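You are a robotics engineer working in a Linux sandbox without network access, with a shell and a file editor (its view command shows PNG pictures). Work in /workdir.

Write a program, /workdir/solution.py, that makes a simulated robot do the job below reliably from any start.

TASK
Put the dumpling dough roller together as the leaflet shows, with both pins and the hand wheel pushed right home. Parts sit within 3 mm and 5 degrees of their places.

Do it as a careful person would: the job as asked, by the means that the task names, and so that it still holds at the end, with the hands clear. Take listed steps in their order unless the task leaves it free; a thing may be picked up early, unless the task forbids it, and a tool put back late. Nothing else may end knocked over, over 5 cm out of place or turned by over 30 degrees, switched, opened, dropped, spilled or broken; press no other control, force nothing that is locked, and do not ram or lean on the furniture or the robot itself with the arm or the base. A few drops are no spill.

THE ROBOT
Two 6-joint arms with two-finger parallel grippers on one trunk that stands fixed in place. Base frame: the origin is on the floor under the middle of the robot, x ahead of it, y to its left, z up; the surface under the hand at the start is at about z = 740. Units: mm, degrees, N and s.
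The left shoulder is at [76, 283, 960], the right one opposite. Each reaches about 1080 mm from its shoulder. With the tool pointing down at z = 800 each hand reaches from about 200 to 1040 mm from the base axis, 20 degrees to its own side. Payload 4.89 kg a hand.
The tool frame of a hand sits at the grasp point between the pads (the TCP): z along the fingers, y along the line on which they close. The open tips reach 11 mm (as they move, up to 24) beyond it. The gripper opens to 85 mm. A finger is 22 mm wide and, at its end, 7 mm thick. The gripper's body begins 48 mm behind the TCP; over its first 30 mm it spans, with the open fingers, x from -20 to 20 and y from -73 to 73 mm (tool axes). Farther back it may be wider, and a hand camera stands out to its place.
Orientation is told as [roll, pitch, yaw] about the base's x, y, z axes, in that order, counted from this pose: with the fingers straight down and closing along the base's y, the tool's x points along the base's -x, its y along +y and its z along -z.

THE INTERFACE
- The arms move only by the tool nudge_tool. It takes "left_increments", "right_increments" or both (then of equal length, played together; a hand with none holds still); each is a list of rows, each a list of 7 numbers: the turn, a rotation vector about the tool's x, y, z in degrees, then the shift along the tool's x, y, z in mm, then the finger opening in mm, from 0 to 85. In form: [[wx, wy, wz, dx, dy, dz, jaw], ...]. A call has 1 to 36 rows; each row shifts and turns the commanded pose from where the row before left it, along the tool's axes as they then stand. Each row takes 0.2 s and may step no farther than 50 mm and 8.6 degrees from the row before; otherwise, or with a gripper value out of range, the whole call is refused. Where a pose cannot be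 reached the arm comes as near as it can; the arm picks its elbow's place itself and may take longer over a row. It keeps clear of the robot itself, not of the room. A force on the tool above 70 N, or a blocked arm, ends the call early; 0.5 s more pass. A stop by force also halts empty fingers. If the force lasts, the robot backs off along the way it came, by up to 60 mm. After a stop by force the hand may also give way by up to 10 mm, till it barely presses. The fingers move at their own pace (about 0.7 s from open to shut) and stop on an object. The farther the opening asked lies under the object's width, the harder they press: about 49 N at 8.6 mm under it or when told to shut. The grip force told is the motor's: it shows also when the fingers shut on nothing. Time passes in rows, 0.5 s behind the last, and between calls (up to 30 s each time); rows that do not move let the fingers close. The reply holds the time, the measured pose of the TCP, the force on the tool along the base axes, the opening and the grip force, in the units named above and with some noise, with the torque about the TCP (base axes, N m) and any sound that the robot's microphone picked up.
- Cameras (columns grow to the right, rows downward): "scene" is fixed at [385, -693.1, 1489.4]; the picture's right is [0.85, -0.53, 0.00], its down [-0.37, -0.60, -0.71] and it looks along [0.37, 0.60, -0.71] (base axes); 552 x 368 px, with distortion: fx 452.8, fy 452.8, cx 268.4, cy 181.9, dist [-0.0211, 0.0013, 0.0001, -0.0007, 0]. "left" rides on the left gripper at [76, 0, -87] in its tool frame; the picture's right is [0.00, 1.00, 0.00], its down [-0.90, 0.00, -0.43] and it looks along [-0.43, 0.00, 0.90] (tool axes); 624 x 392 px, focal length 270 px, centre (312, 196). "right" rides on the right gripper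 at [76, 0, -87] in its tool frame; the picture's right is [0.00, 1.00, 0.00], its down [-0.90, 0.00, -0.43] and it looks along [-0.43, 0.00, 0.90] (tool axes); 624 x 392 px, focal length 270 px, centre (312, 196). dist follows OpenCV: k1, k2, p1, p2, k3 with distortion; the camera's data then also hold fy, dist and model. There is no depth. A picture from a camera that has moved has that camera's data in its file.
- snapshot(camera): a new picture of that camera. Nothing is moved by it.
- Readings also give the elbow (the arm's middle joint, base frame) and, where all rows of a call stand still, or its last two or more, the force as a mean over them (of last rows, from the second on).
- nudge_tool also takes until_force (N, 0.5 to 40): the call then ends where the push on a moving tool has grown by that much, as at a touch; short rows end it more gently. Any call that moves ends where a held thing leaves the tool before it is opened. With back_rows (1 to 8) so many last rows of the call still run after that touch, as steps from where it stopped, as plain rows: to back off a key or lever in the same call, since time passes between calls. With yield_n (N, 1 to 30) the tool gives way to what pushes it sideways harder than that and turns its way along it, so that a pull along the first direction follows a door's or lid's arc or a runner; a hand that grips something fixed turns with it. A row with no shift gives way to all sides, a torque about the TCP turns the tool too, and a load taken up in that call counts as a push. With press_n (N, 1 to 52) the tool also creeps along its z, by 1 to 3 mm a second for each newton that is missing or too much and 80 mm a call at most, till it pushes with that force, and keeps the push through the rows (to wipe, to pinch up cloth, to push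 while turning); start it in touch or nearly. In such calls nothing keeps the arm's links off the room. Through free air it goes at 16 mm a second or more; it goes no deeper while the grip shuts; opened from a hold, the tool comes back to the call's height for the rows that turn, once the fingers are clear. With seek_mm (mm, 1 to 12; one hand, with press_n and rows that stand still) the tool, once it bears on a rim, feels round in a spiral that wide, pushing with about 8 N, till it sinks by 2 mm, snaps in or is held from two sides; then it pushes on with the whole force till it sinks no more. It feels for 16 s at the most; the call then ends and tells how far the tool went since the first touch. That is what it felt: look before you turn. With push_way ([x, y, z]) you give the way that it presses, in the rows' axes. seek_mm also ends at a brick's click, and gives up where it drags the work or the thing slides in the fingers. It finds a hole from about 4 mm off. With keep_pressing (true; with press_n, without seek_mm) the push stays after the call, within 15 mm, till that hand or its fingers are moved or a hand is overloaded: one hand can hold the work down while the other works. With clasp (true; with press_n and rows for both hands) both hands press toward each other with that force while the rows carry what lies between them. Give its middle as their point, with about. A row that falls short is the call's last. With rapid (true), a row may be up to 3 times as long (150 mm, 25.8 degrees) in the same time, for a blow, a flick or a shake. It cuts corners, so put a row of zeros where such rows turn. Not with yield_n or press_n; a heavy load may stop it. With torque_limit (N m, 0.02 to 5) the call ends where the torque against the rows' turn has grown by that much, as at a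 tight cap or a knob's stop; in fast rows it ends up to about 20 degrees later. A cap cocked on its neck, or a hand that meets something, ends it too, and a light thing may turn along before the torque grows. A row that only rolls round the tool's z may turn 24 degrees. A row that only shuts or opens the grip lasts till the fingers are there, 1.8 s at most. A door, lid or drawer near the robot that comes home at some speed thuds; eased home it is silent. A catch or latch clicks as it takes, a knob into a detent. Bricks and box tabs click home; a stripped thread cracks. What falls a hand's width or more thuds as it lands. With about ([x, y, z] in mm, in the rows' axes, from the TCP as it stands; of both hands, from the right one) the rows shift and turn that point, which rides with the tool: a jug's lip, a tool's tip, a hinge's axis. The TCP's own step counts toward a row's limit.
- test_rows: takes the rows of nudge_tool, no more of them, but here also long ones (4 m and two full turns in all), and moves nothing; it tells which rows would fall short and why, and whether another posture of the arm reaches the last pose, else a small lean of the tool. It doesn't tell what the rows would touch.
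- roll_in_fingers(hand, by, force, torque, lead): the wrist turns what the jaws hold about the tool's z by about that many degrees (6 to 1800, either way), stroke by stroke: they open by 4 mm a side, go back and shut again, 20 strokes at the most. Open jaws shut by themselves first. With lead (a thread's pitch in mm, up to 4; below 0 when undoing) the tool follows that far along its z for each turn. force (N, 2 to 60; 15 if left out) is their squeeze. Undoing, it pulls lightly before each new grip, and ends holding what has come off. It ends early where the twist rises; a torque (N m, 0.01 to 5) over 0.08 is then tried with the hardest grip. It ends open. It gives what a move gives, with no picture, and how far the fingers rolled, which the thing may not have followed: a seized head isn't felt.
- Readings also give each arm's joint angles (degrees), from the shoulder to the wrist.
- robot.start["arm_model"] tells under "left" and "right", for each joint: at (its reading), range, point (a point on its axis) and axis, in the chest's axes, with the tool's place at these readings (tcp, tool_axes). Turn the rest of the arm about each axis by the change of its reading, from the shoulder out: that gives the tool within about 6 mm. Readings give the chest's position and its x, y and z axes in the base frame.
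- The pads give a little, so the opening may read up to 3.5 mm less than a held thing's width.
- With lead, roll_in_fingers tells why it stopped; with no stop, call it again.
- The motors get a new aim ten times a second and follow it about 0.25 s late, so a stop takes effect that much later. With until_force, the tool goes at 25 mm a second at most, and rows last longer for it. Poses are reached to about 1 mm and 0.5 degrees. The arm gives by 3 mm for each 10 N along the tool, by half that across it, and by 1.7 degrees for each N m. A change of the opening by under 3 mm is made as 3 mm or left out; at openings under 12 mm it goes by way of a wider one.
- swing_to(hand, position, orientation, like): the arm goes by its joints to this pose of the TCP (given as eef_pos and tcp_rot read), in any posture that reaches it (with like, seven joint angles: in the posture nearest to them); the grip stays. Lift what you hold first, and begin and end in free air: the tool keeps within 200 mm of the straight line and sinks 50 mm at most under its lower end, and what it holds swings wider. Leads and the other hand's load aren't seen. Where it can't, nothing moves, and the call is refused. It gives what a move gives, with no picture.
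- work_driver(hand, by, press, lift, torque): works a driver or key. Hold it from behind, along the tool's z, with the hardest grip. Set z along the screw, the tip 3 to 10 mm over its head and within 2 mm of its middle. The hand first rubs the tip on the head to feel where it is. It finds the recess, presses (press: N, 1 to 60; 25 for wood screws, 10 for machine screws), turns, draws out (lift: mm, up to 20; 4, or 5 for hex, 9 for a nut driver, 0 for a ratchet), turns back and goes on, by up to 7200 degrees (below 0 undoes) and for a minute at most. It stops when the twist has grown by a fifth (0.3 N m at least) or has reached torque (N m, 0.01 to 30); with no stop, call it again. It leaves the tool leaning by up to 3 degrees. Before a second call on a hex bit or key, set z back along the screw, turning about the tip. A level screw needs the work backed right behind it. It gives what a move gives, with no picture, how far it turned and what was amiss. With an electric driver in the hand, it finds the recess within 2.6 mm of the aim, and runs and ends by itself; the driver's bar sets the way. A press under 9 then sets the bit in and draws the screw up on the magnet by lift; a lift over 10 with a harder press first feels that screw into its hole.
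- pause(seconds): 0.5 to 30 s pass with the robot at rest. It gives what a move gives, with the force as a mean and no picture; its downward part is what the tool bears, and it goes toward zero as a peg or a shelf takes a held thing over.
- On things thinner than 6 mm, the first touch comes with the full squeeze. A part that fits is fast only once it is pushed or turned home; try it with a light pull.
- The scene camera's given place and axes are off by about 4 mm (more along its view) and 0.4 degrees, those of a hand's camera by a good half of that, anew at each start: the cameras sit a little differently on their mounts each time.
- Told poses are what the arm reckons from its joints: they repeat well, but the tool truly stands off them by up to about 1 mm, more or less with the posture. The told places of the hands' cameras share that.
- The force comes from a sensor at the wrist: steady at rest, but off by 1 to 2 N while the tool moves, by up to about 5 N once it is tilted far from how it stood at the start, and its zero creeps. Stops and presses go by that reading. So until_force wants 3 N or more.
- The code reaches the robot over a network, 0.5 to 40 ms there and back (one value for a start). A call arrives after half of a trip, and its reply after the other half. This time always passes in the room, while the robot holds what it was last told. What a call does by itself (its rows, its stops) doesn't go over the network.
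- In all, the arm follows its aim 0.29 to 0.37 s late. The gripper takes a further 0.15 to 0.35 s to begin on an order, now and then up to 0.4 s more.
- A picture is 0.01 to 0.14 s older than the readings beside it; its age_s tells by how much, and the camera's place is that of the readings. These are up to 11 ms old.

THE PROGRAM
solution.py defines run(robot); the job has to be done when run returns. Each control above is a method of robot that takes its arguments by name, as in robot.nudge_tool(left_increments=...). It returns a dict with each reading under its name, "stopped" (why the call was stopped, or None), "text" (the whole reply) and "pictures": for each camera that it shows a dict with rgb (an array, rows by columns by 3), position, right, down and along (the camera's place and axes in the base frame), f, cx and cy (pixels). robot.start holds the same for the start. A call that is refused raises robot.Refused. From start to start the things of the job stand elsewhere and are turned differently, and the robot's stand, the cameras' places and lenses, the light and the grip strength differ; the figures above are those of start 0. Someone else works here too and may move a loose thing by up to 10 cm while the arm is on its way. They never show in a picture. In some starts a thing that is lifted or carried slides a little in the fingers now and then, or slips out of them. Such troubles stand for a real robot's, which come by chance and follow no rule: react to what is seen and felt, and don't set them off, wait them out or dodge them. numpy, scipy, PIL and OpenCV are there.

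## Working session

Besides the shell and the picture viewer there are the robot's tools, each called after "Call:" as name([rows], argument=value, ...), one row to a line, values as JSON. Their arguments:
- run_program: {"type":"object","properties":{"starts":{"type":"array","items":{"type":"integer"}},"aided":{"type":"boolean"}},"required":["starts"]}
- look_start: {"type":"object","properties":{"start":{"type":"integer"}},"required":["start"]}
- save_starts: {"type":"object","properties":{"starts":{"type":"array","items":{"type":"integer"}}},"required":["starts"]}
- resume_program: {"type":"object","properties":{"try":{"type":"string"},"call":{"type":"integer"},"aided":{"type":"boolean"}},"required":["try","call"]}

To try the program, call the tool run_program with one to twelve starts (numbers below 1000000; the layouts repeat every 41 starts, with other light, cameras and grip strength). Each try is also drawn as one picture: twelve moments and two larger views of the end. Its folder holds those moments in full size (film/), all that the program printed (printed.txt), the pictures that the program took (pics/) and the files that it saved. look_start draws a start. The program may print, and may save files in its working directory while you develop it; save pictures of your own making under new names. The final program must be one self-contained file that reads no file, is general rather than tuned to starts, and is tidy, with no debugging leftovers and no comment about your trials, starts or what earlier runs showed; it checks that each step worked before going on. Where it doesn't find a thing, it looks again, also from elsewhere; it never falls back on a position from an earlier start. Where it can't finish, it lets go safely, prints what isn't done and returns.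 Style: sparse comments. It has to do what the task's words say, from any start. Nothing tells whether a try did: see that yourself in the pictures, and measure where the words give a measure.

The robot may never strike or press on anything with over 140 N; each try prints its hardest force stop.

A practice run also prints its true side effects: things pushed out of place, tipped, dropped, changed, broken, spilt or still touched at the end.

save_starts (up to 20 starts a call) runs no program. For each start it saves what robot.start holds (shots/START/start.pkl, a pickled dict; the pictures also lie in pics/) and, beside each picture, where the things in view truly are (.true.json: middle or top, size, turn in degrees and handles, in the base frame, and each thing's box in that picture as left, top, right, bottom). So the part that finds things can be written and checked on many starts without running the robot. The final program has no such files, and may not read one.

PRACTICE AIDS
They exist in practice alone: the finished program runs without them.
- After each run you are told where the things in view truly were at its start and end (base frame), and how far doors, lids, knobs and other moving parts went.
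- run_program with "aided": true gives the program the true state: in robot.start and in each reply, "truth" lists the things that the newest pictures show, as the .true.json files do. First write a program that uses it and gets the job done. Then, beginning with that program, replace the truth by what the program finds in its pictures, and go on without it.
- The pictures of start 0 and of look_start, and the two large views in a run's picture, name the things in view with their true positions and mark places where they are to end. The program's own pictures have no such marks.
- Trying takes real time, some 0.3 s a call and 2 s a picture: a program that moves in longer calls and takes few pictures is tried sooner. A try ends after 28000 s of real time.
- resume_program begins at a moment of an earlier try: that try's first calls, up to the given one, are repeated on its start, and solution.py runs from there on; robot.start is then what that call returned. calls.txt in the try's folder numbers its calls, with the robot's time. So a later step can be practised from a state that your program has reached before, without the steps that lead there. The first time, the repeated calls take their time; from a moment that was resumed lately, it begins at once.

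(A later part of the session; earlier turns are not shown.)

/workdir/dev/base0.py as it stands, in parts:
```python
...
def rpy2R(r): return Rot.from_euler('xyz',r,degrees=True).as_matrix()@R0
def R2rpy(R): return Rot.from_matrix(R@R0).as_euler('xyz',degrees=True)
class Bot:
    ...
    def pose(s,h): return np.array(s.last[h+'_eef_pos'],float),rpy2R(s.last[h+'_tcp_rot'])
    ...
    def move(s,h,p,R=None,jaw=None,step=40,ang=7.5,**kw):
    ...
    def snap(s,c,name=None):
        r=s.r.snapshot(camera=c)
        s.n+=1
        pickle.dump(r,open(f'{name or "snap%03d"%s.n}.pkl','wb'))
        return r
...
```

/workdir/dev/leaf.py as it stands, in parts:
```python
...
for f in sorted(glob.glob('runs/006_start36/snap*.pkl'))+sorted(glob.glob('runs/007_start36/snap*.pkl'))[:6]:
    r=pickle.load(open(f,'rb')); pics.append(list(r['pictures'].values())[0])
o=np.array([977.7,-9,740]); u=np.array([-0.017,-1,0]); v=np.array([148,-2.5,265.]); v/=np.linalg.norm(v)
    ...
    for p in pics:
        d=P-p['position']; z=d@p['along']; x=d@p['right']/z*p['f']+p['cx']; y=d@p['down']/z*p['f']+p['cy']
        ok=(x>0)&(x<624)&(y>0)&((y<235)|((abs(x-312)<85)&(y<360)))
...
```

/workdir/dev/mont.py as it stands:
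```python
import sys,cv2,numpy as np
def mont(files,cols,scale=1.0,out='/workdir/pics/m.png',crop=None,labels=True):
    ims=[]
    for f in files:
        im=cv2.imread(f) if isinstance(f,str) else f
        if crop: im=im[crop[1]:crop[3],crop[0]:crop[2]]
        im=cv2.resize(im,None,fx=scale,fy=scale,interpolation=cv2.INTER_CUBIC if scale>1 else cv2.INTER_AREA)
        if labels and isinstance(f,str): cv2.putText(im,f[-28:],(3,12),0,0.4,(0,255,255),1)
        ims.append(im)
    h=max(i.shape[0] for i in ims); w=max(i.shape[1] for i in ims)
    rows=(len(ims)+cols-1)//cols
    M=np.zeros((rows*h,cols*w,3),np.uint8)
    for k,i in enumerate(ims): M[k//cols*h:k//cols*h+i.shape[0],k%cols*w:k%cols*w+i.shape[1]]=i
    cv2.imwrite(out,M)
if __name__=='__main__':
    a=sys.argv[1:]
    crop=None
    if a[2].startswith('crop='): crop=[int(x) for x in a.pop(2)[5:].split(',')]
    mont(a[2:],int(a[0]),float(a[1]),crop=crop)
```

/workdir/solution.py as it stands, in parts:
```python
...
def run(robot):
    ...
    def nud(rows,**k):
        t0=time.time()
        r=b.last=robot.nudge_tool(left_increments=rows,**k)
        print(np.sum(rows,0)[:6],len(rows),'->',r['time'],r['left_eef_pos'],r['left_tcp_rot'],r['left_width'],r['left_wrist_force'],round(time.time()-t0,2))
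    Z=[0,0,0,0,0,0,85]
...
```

```bash
cd /workdir; head -42 runs/008_start36/printed.txt | cut -c1-150; python3 dev/mont.py 3 1.0 $(ls runs/008_start36/pics/0*right.png | tail -7) $(ls runs/008_start36/pics/0*left.png | tail -3|head -2)
```

```text
move left [500. 100. 950.] err [-0.1  0.1 -0.4] [-0.1  0.1  0. ] [0.0, -0.3, -0.2] [21.8, 11.2, 0.0, 107.0, 118.1, 90.1, 21.8]
[0 0 0 0 0 0] 1 -> 3.3 [500.2, 100.5, 949.6] [0.0, 0.1, 0.0] 85.1 [0.2, -0.1, 0.0] 0.84
[0 0 0 0 0 0] 1 -> 4.2 [500.2, 100.5, 949.6] [0.0, 0.1, 0.0] 85.1 [0.1, 0.0, -0.1] 0.92
[0 0 0 0 0 0] 1 -> 5.1 [500.2, 100.5, 949.7] [0.0, 0.1, 0.0] 85.1 [0.2, -0.1, -0.1] 0.93
[0 0 0 0 0 0] 5 -> 6.8 [500.2, 100.5, 949.6] [0.0, 0.1, 0.0] 85.1 [0.1, 0.1, -0.1] 1.8
[0.  0.  0.  0.3 0.  0. ] 1 -> 7.7 [500.2, 100.5, 949.6] [0.0, 0.1, 0.0] 85.1 [0.0, 0.0, -0.1] 0.79
[0.  0.  0.  0.3 0.  0. ] 1 -> 8.6 [499.0, 100.2, 949.8] [0.0, 0.1, 0.0] 85.1 [-0.1, 0.2, -0.3] 0.79
[0.  0.  0.  0.3 0.  0. ] 1 -> 9.6 [499.1, 100.2, 949.8] [0.0, 0.1, 0.0] 85.1 [-0.1, 0.3, -0.3] 0.84
[0.  0.  0.  0.3 0.  0. ] 1 -> 10.5 [499.1, 100.2, 949.8] [0.0, 0.1, 0.0] 85.1 [-0.1, 0.4, -0.3] 0.87
[ 0  0  0  0 -1  0] 1 -> 11.4 [498.9, 99.1, 949.4] [0.0, 0.1, 0.0] 85.1 [-0.3, 0.3, -0.4] 1.1
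[ 0  0  0  0 -1  0] 1 -> 12.3 [499.2, 98.0, 949.7] [0.0, 0.1, 0.0] 85.1 [-0.4, 0.4, -0.5] 0.89
[ 0  0  0  0 -1  0] 1 -> 13.2 [498.8, 97.0, 949.7] [0.0, 0.1, 0.0] 85.1 [0.2, 0.4, -0.1] 0.9
[0 0 0 0 0 1] 1 -> 14.1 [498.7, 97.0, 948.9] [0.0, 0.1, 0.0] 85.1 [0.1, 0.1, -0.2] 0.89
[0 0 0 0 0 1] 1 -> 15.1 [498.7, 97.4, 947.5] [0.0, 0.1, 0.0] 85.1 [0.0, 0.2, -0.1] 0.8
[0 0 0 0 0 1] 1 -> 16.0 [498.5, 97.3, 946.8] [0.0, 0.1, 0.0] 85.1 [0.2, 0.1, 0.4] 0.75
[0.  0.  0.3 0.  0.  0. ] 1 -> 16.9 [498.6, 97.3, 946.8] [0.0, 0.1, 0.0] 85.1 [0.3, 0.3, 0.3] 1.07
[0.  0.  0.3 0.  0.  0. ] 1 -> 17.8 [498.6, 97.2, 946.8] [0.0, 0.1, -0.5] 85.1 [-0.2, 0.6, 0.1] 0.86
[0.  0.  0.3 0.  0.  0. ] 1 -> 18.7 [498.5, 97.2, 946.8] [0.0, 0.1, -1.0] 85.1 [-0.1, 0.3, 0.3] 0.87
[  0   0   0   0 120   0] 3 -> 20.0 [500.4, 217.0, 946.8] [-0.3, 0.0, -1.0] 85.1 [0.0, -0.4, 0.3] 1.32
[0 0 0 0 0 0] 1 -> 21.0 [500.5, 216.9, 946.7] [0.0, 0.1, -1.0] 85.1 [-0.1, -0.7, 0.2] 0.74
[0 0 0 0 0 0] 1 -> 21.9 [500.5, 216.9, 946.7] [-0.1, 0.1, -1.0] 85.1 [0.0, -0.4, 0.3] 0.77
[   0    0    0    0 -120    0] 3 -> 23.2 [499.0, 96.9, 946.5] [0.1, 0.1, -1.0] 85.1 [0.0, -0.4, -0.2] 1.4
[0 0 0 0 0 0] 1 -> 24.1 [499.0, 97.2, 946.6] [0.0, 0.1, -1.0] 85.1 [0.1, 0.2, -0.1] 0.85
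[0 0 0 0 0 0] 1 -> 25.0 [499.1, 97.3, 946.6] [0.0, 0.1, -1.0] 85.1 [-0.2, 0.2, -0.2] 0.82
[  0   0   0   0 120   0] 6 -> 26.9 [500.4, 216.9, 946.9] [-0.1, 0.1, -1.0] 85.1 [0.6, 0.0, -0.5] 1.68
[0 0 0 0 0 0] 1 -> 27.9 [500.4, 216.9, 946.9] [-0.1, 0.1, -1.0] 85.1 [0.4, 0.0, -0.6] 0.97
[0 0 0 0 0 0] 1 -> 28.8 [500.4, 216.9, 946.9] [-0.1, 0.1, -1.0] 85.1 [0.5, 0.2, -0.5] 0.77
[   0    0    0    0 -120    0] 6 -> 30.7 [498.7, 97.1, 946.9] [0.0, 0.1, -1.0] 85.1 [0.2, 0.6, -0.5] 1.56
[0 0 0 0 0 0] 1 -> 31.6 [498.7, 97.2, 947.0] [0.0, 0.1, -1.0] 85.1 [0.4, 0.5, -0.5] 0.69
[0 0 0 0 0 0] 1 -> 32.5 [498.7, 97.2, 947.0] [0.0, 0.1, -1.0] 85.1 [0.4, 0.5, -0.5] 0.66
[498.7, 97.2, 947.0]
move left [500. 100. 950.] err [ 0.1 -0.1  0. ] [ 0.1  0.1 -0. ] [0.0, 0.3, -0.3] [21.7, 11.1, 0.0, 107.0, 118.1, 89.9, 21.8]
move right [ 430.  -89. 1050.] err [-0.5  0.1 -0.3] [-0.   0.2  0.1] [0.3, -0.1, -0.2] [26.3, -0.3, 0.0, 104.1, 103.6, 90.2, -63.6]
move right [ 480.   -39.  1062.1] err [0.  0.4 0.4] [-0.1 -0.3 -0.3] [-2.5, -2.2, -1.5] [3.7, 2.3, 0.0, 124.5, 134.6, 24.9, -81.6]
move left [480.  80. 950.] err [-0.3  0.4 -0.1] [0. 0. 0.] [0.1, 0.4, 0.1] [24.6, 10.6, 0.0, 107.7, 118.3, 90.0, 24.6]
move left [480.  80. 950.] err [ 0.1 -0.5 -0.3] [0.  0.1 0. ] [0.4, 0.4, -0.2] [24.7, 10.7, 0.0, 107.6, 118.2, 89.9, 24.6]
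[0 0 0 0 0 0] 3 -> 44.7 [480.1, 79.4, 949.8] [0.0, 0.1, 0.0] 85.1 [0.2, 0.3, 0.0] 0.92
move left [480.  80. 950.] err [ 0.4  0.5 -0.3] [-0.1 -0.2 -0. ] [0.2, 0.1, -0.3] [24.6, 10.5, 0.0, 107.8, 118.6, 90.1, 2.1]
move left [480.  80. 950.] err [-0.3 -0.1  0.5] [-0.1 -0.3 -0.1] [-0.2, 0.0, -0.2] [24.6, 10.4, 0.0, 107.9, 118.6, 90.0, -20.2]
[0 0 0 0 0 0] 3 -> 49.2 [479.7, 80.0, 950.5] [0.1, -0.2, -44.8] 85.1 [0.1, -0.1, -0.1] 1.07
move left [480.  80. 950.] err [-0.2 -0.1 -0.4] [0.2 0.3 0.2] [0.1, 0.1, -0.1] [24.6, 10.8, 0.0, 107.5, 117.9, 89.9, -20.6]
move left [480.  80. 950.] err [-0.1  0.   0.7] [ 0.1  0.1 -0.2] [0.0, 0.3, 0.0] [24.7, 10.6, 0.0, 107.5, 118.0, 90.1, -65.2]
```

View /workdir/pics/m.png

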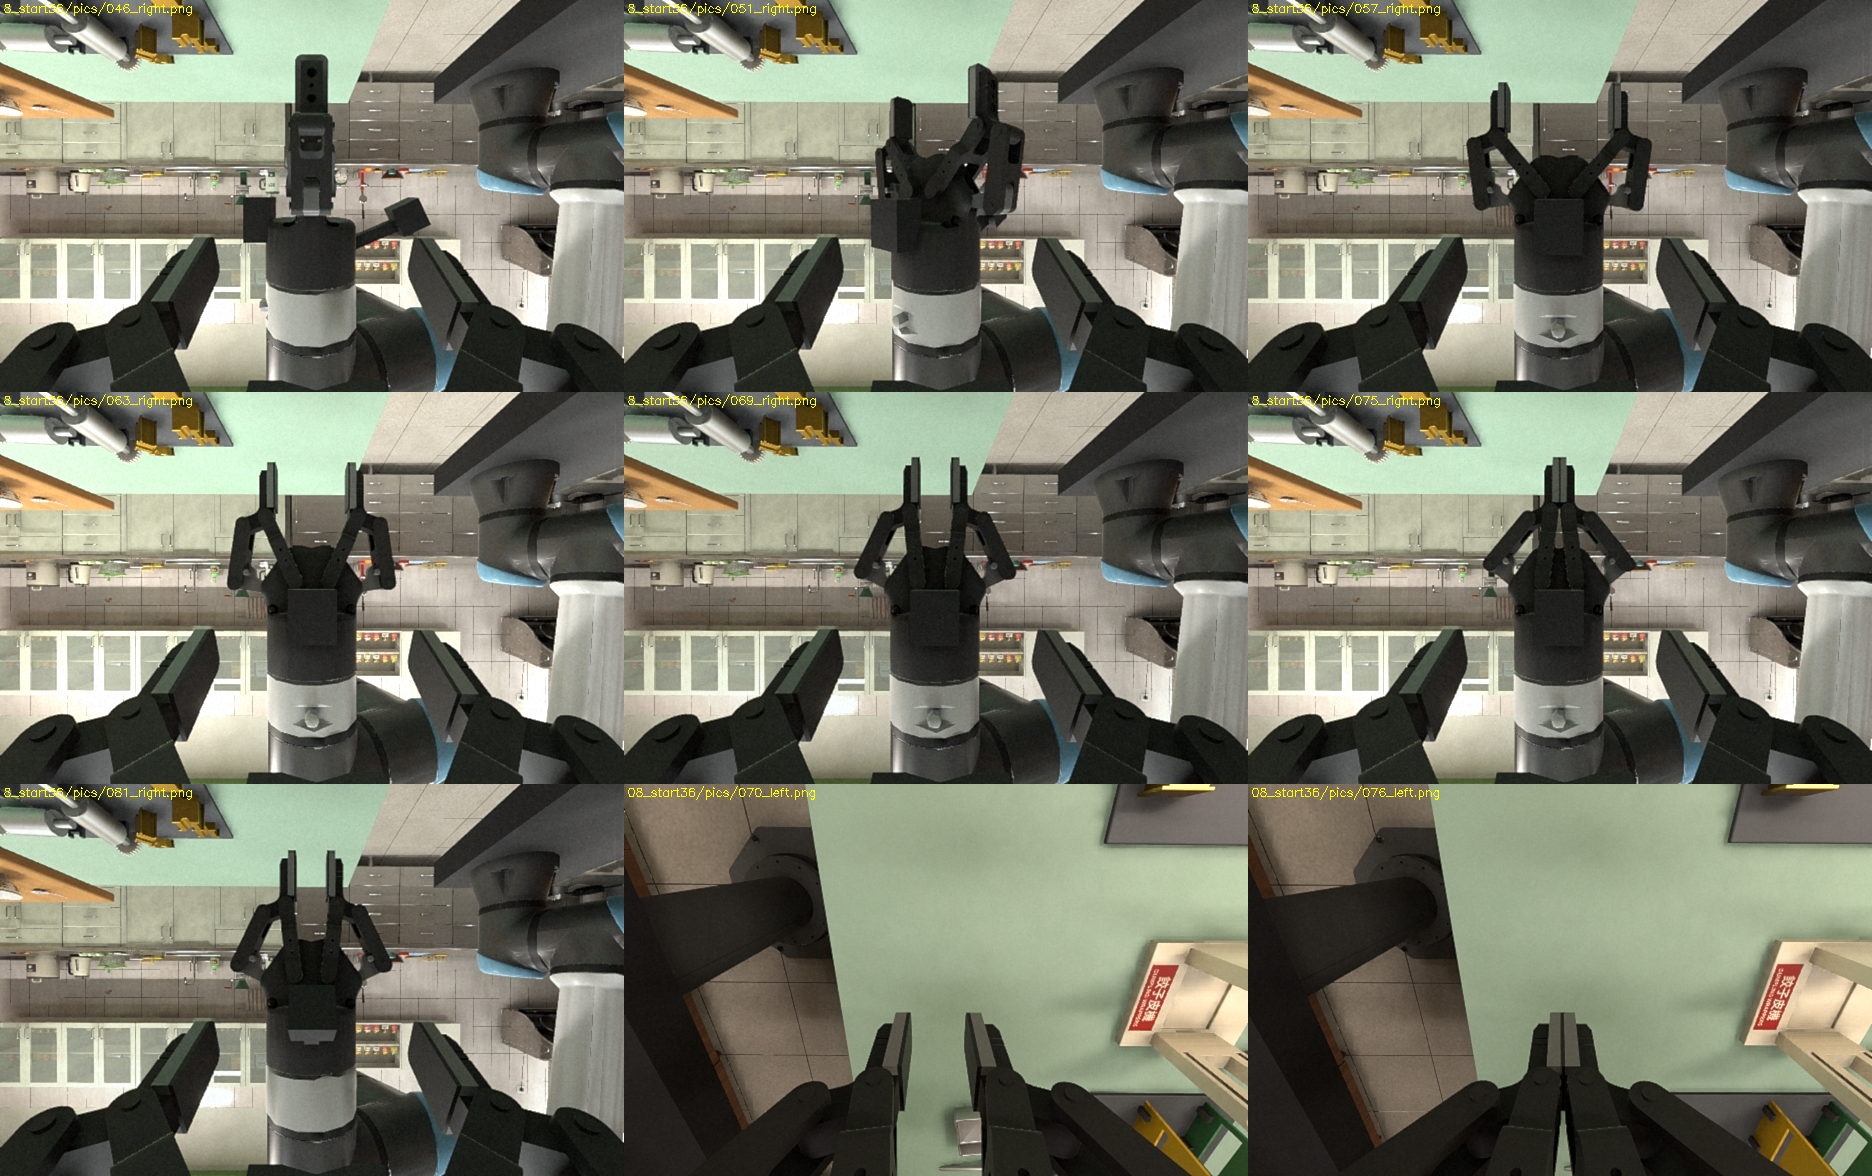

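```bash
cd /workdir; cat > dev/grip.py <<'E'
import pickle,numpy as np,cv2
exec(open('dev/base0.py').read())
T=[]
for n,ax in [(1,0),(5,1),(9,1),(13,1)]:
    p=pickle.load(open('runs/008_start36/snap%03d.pkl'%n,'rb'))['pictures']['right']; s=pickle.load(open('runs/008_start36/state%03d.pkl'%n,'rb'))
    R=rpy2R(s['left_tcp_rot']); t=np.array(s['left_eef_pos'])
    k=3.0; W=100 if ax==0 else 75
    a,b=np.meshgrid(np.arange(-W+20*(ax==0),W,1/k),np.arange(30,-190,-1/k))
    P=t+a[...,None]*R[:,ax]+b[...,None]*R[:,2]
    d=P-p['position']; z=d@p['along']; x=d@p['right']/z*p['f']+p['cx']-.5; y=d@p['down']/z*p['f']+p['cy']-.5
    im=cv2.remap((255*(p['rgb'][...,::-1]/255.)**0.55).astype(np.uint8),x.astype('f'),y.astype('f'),cv2.INTER_CUBIC)
    for g in range(-100,101,20):
        X=int((g-a[0,0])*k); cv2.line(im,(X,0),(X,900),(0,255,255),1); cv2.putText(im,str(g),(X+1,10),0,.35,(0,0,255))
    for g in range(-180,30,20):
        Y=int((30-g)*k); cv2.line(im,(0,Y),(900,Y),(0,255,255),1); cv2.putText(im,str(g),(0,Y-1),0,.35,(0,0,255))
    T.append(im)
cv2.imwrite('pics/m.png',np.hstack(T))
E
python3 dev/grip.py
```

```text
(no output)
```

View /workdir/pics/m.png

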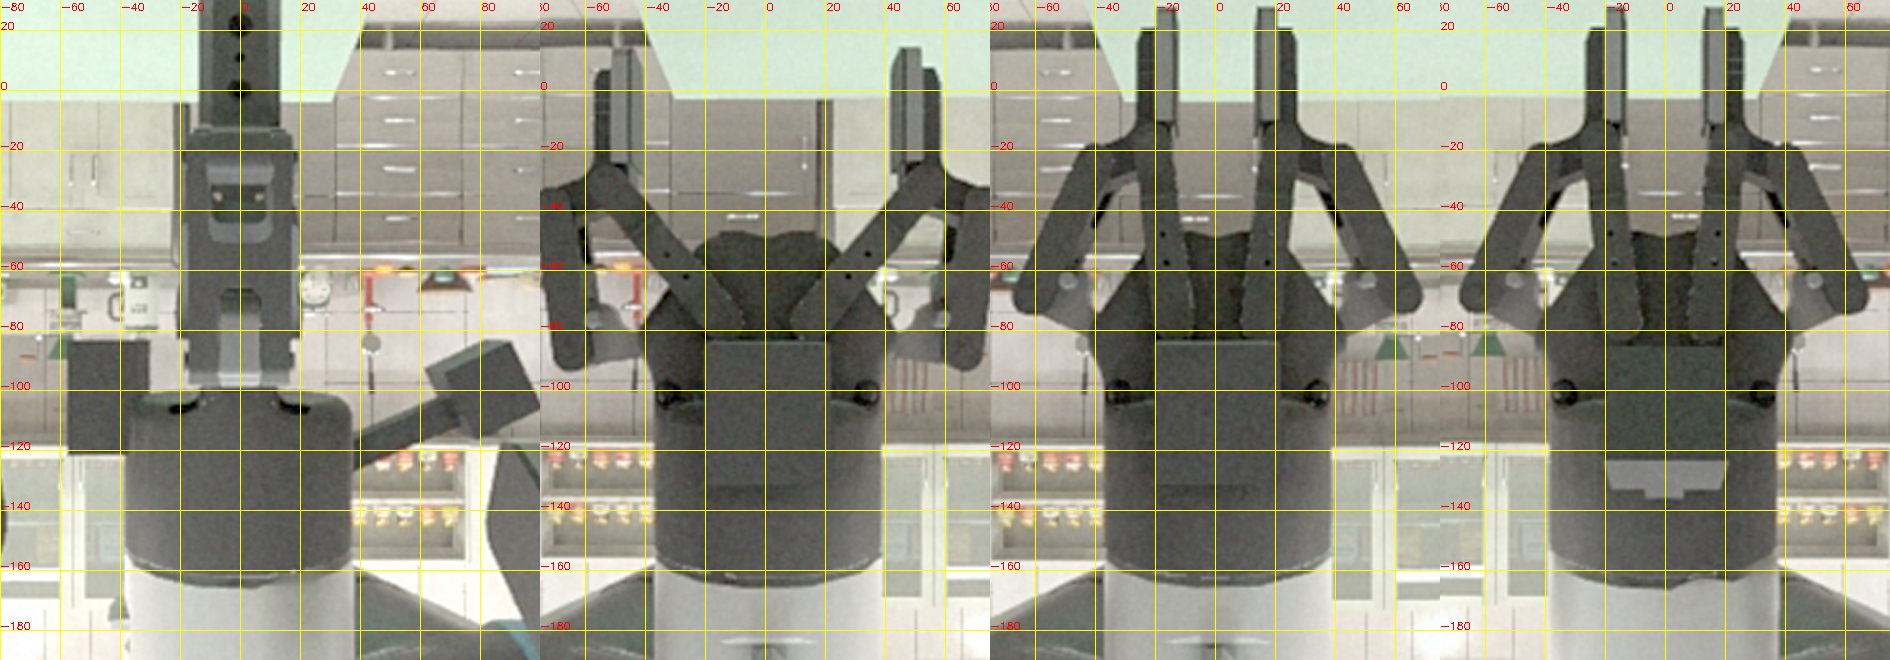

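```bash
cd /workdir; cat >> dev/base0.py <<'E'
def view(t,yaw,el,d):
    # line of sight with that heading and depression; target 8 deg above the picture's middle
    a,e=np.radians([yaw,el]); c=np.array(t,float)-d*np.array([np.cos(a)*np.cos(e),np.sin(a)*np.cos(e),-np.sin(e)])
    R=rpy2R([0,-(90-el-17.5),yaw])
    return c-R@[76,0,-87],R
def tour(b,h,views,zs=930):
    for v in views:
        p,R=view(*v); q,Q=b.pose(h)
        r1=b.rows(h,np.array([q[0],q[1],max(zs,q[2])]),Q)
        mid=(np.array([p[0],p[1],max(zs,p[2])]),R)
        yaw0=R2rpy(Q)[2]; 
        Rm=rpy2R([0,0,(yaw0+v[1])/2]); pm=(mid[0]+[q[0],q[1],max(zs,q[2])])/2
        r2=b.rows(h,pm,Rm,start=(np.array([q[0],q[1],max(zs,q[2])]),Q))+b.rows(h,*mid,start=(pm,Rm))
        rows=r1+r2+b.rows(h,p,R,start=mid)
        for i in range(0,len(rows),36): b.last=b.r.nudge_tool(**{h+'_increments':rows[i:i+36]})
        if b.last['stopped'] or np.linalg.norm(b.pose(h)[0]-p)>3: print(v,b.last['stopped'],(b.pose(h)[0]-p).round())
        b.r.pause(seconds=0.5)
        b.snap(h)
    q,Q=b.pose(h); b.move(h,[q[0],q[1],1050],Q)
E
cat dev/base0.py > solution.py; cat >> solution.py <<'E'
def run(robot):
    b=Bot(robot)
    b.move('right',[450,-450,1100])
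    V=[]
    for t in [(527,315,760),(527,240,785),(527,165,775)]:
        V+=[(t,0,90,130),(t,0,45,150)]
    V+=[((527,165,765),60,35,170),((527,315,755),-80,35,170),((527,240,770),-60,45,160),((527,240,770),-90,80,150)]
    V+=[((680,239,776),0,90,170),((680,170,776),0,70,140),((680,310,776),0,70,140),((720,320,776),-90,40,160),((760,254,776),0,80,170),((700,170,776),-45,70,170)]
    V+=[((710,-66,870),y,e,d) for y,e,d in [(-16,80,160),(-106,80,160),(-60,55,180)]]
    tour(b,'left',V,950)
    b.move('left',[450,450,1100],rpy2R([0,0,0]))
    V=[((710,-66,870),y,e,d) for y,e,d in [(74,80,160),(74,40,170),(30,50,170),(-16,40,170),(130,60,170)]]
    V+=[((710,-66,810),74,35,230)]
    V+=[((542,-450,767),0,90,150),((542,-479,767),86,40,160),((510,-450,767),0,40,150),((580,-450,767),45,60,140)]
    V+=[((539,-316,765),0,90,150),((539,-316,765),0,45,170),((539,-316,765),60,60,170)]
    V+=[((649,-324,806),0,35,220),((738,-331,806),0,62,220),((723,-469,806),86,30,200),((723,-469,820),0,75,200),((723,-469,806),0,35,200),((723,-469,806),-60,55,200),((690,-330,806),-90,60,230)]
    tour(b,'right',V,960)
E
```

```text
(no output)
```

Call:
run_program(starts=[22])

```text
start 22: the program ran to its end; ended at 204 s after 121 calls; force stops 0; side effects: none; picture: runs/009_start22/film.png
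truly, at the start (base frame, mm): dough roller frame middle [710.0, -66.0, 813.0], turned -16.0 degrees; low bearing block middle [527.0, 315.0, 755.0], turned -90.0 degrees; tall bearing block middle [527.0, 240.0, 769.0], turned -90.0 degrees; drilled bearing block middle [527.0, 165.0, 762.0], turned -90.0 degrees; locking pin middle [544.0, -421.0, 767.0], turned -94.0 degrees; low bearing block middle [664.0, 390.0, 748.0], turned -65.0 degrees; tall bearing block middle [600.0, 315.0, 769.0], turned 133.0 degrees; drilled bearing block middle [602.0, 165.0, 762.0], turned -90.0 degrees; locking pin middle [540.0, -479.0, 767.0], turned -94.0 degrees; square-ended roller shaft middle [680.0, 239.0, 776.0], turned -90.0 degrees; plain roller shaft middle [760.0, 254.0, 776.0], turned -90.0 degrees; red hand wheel middle [723.0, -469.0, 806.0], turned -94.0 degrees; flour tray middle [539.0, -316.0, 759.0], turned -94.0 degrees; yellow guard plate middle [649.0, -324.0, 806.0], turned -94.0 degrees; green outlet plate middle [738.0, -331.0, 806.0], turned -94.0 degrees; grey parts board middle [645.0, 240.0, 758.0], turned -90.0 degrees
truly, at the end (base frame, mm): dough roller frame middle [710.0, -66.0, 813.0], turned -16.0 degrees; low bearing block middle [527.0, 315.0, 755.0], turned -90.0 degrees; tall bearing block middle [527.0, 240.0, 769.0], turned -90.0 degrees; drilled bearing block middle [527.0, 165.0, 762.0], turned -90.0 degrees; locking pin middle [544.0, -421.0, 767.0], turned -94.0 degrees; low bearing block middle [664.0, 390.0, 748.0], turned -65.0 degrees; tall bearing block middle [600.0, 315.0, 769.0], turned 133.0 degrees; drilled bearing block middle [602.0, 165.0, 762.0], turned -90.0 degrees; locking pin middle [540.0, -479.0, 767.0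], turned -94.0 degrees; square-ended roller shaft middle [680.0, 239.0, 776.0], turned -90.0 degrees; plain roller shaft middle [760.0, 254.0, 776.0], turned -90.0 degrees; red hand wheel middle [723.0, -469.0, 806.0], turned -94.0 degrees; flour tray middle [539.0, -316.0, 759.0], turned -94.0 degrees; yellow guard plate middle [649.0, -324.0, 806.0], turned -94.0 degrees; green outlet plate middle [738.0, -331.0, 806.0], turned -94.0 degrees; grey parts board middle [644.0, -389.0, 763.0], turned -94.0 degrees
move right [ 450. -450. 1100.] err [-0.1  0.5  0.2] [-0.2 -0.1 -0. ] [-0.2, 0.2, 0.1] [-24.5, -17.0, 0.0, 110.6, 93.6, 89.8, -24.3]
move left [ 707.2  -61.7 1050. ] err [0.2 0.2 0. ] [-0.   0.1  0. ] [-1.1, 0.3, -0.4] [24.1, 34.9, 0.0, 62.7, 111.8, 80.0, -34.9]
move left [ 450.  450. 1100.] err [ 1.2 -0.2 -1.3] [ 0.4 -0.2  0.1] [-0.1, -0.1, 0.1] [-24.6, -16.8, 0.0, 110.6, 93.8, 89.6, -24.7]
move right [ 689.9 -307.6 1050. ] err [ 0.2 -0.2 -0.1] [-0.1  0.1  0. ] [1.0, 0.4, 0.3] [2.8, 20.9, 0.0, 79.4, 99.8, 102.6, 92.8]
```

```bash
cd /workdir; ls runs/009_start22/pics/*left.png | wc -l; python3 dev/mont.py 4 1.5 crop=162,30,462,290 $(ls runs/009_start22/pics/0*left.png | tail -n +2 | head -16)
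```

```text
20
```

View /workdir/pics/m.png

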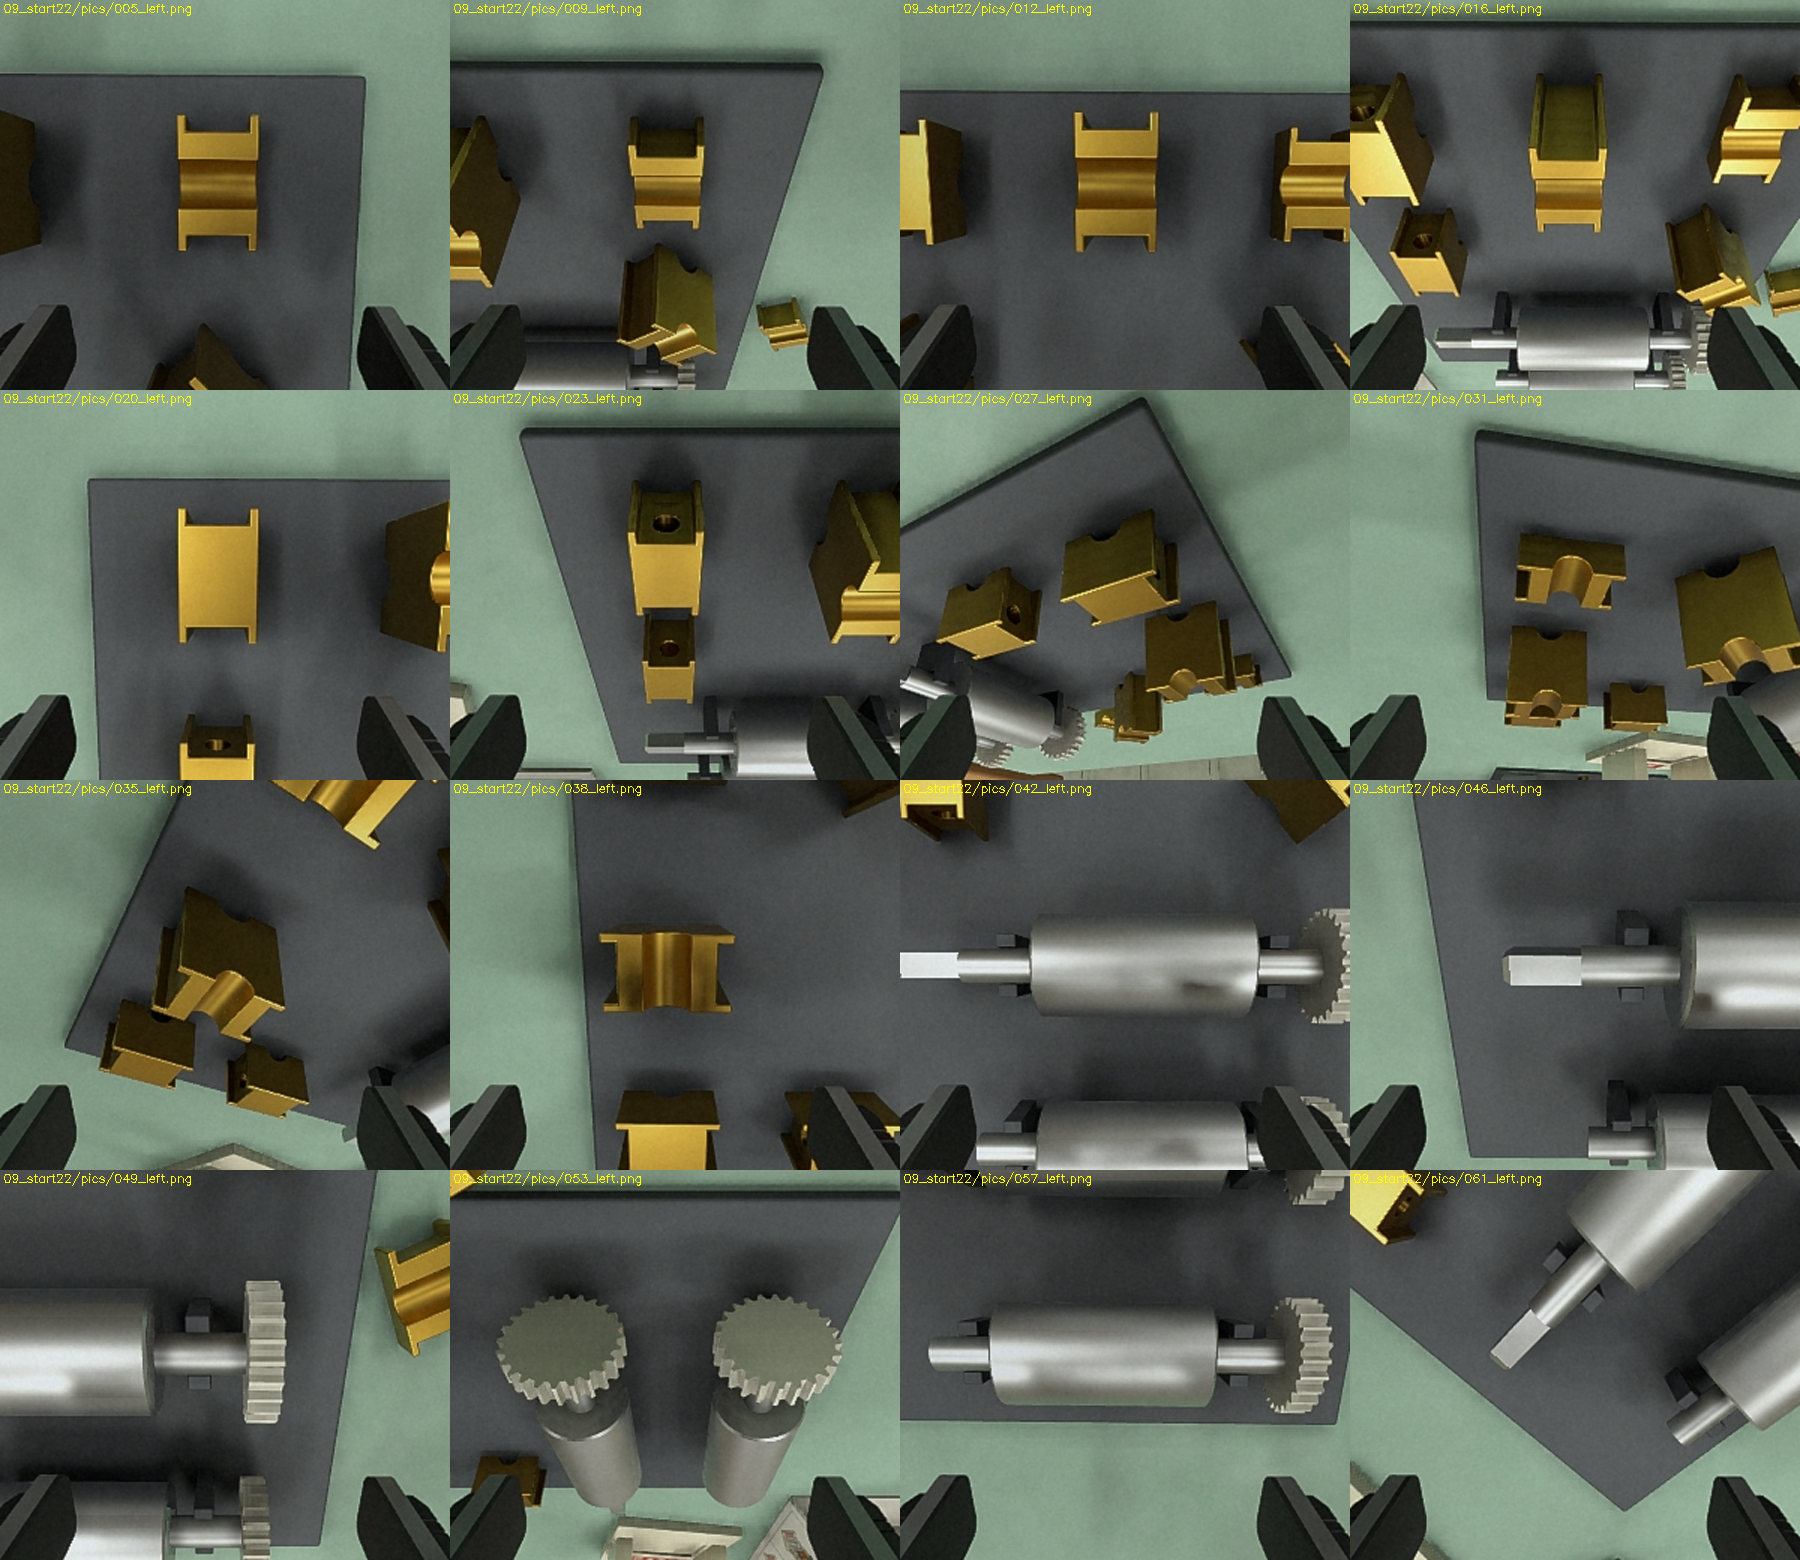

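```bash
cd /workdir; python3 dev/mont.py 4 1.25 crop=132,0,492,290 $(ls runs/009_start22/pics/0*right.png runs/009_start22/pics/1*right.png| tail -n +2 )
```

```text
(no output)
```

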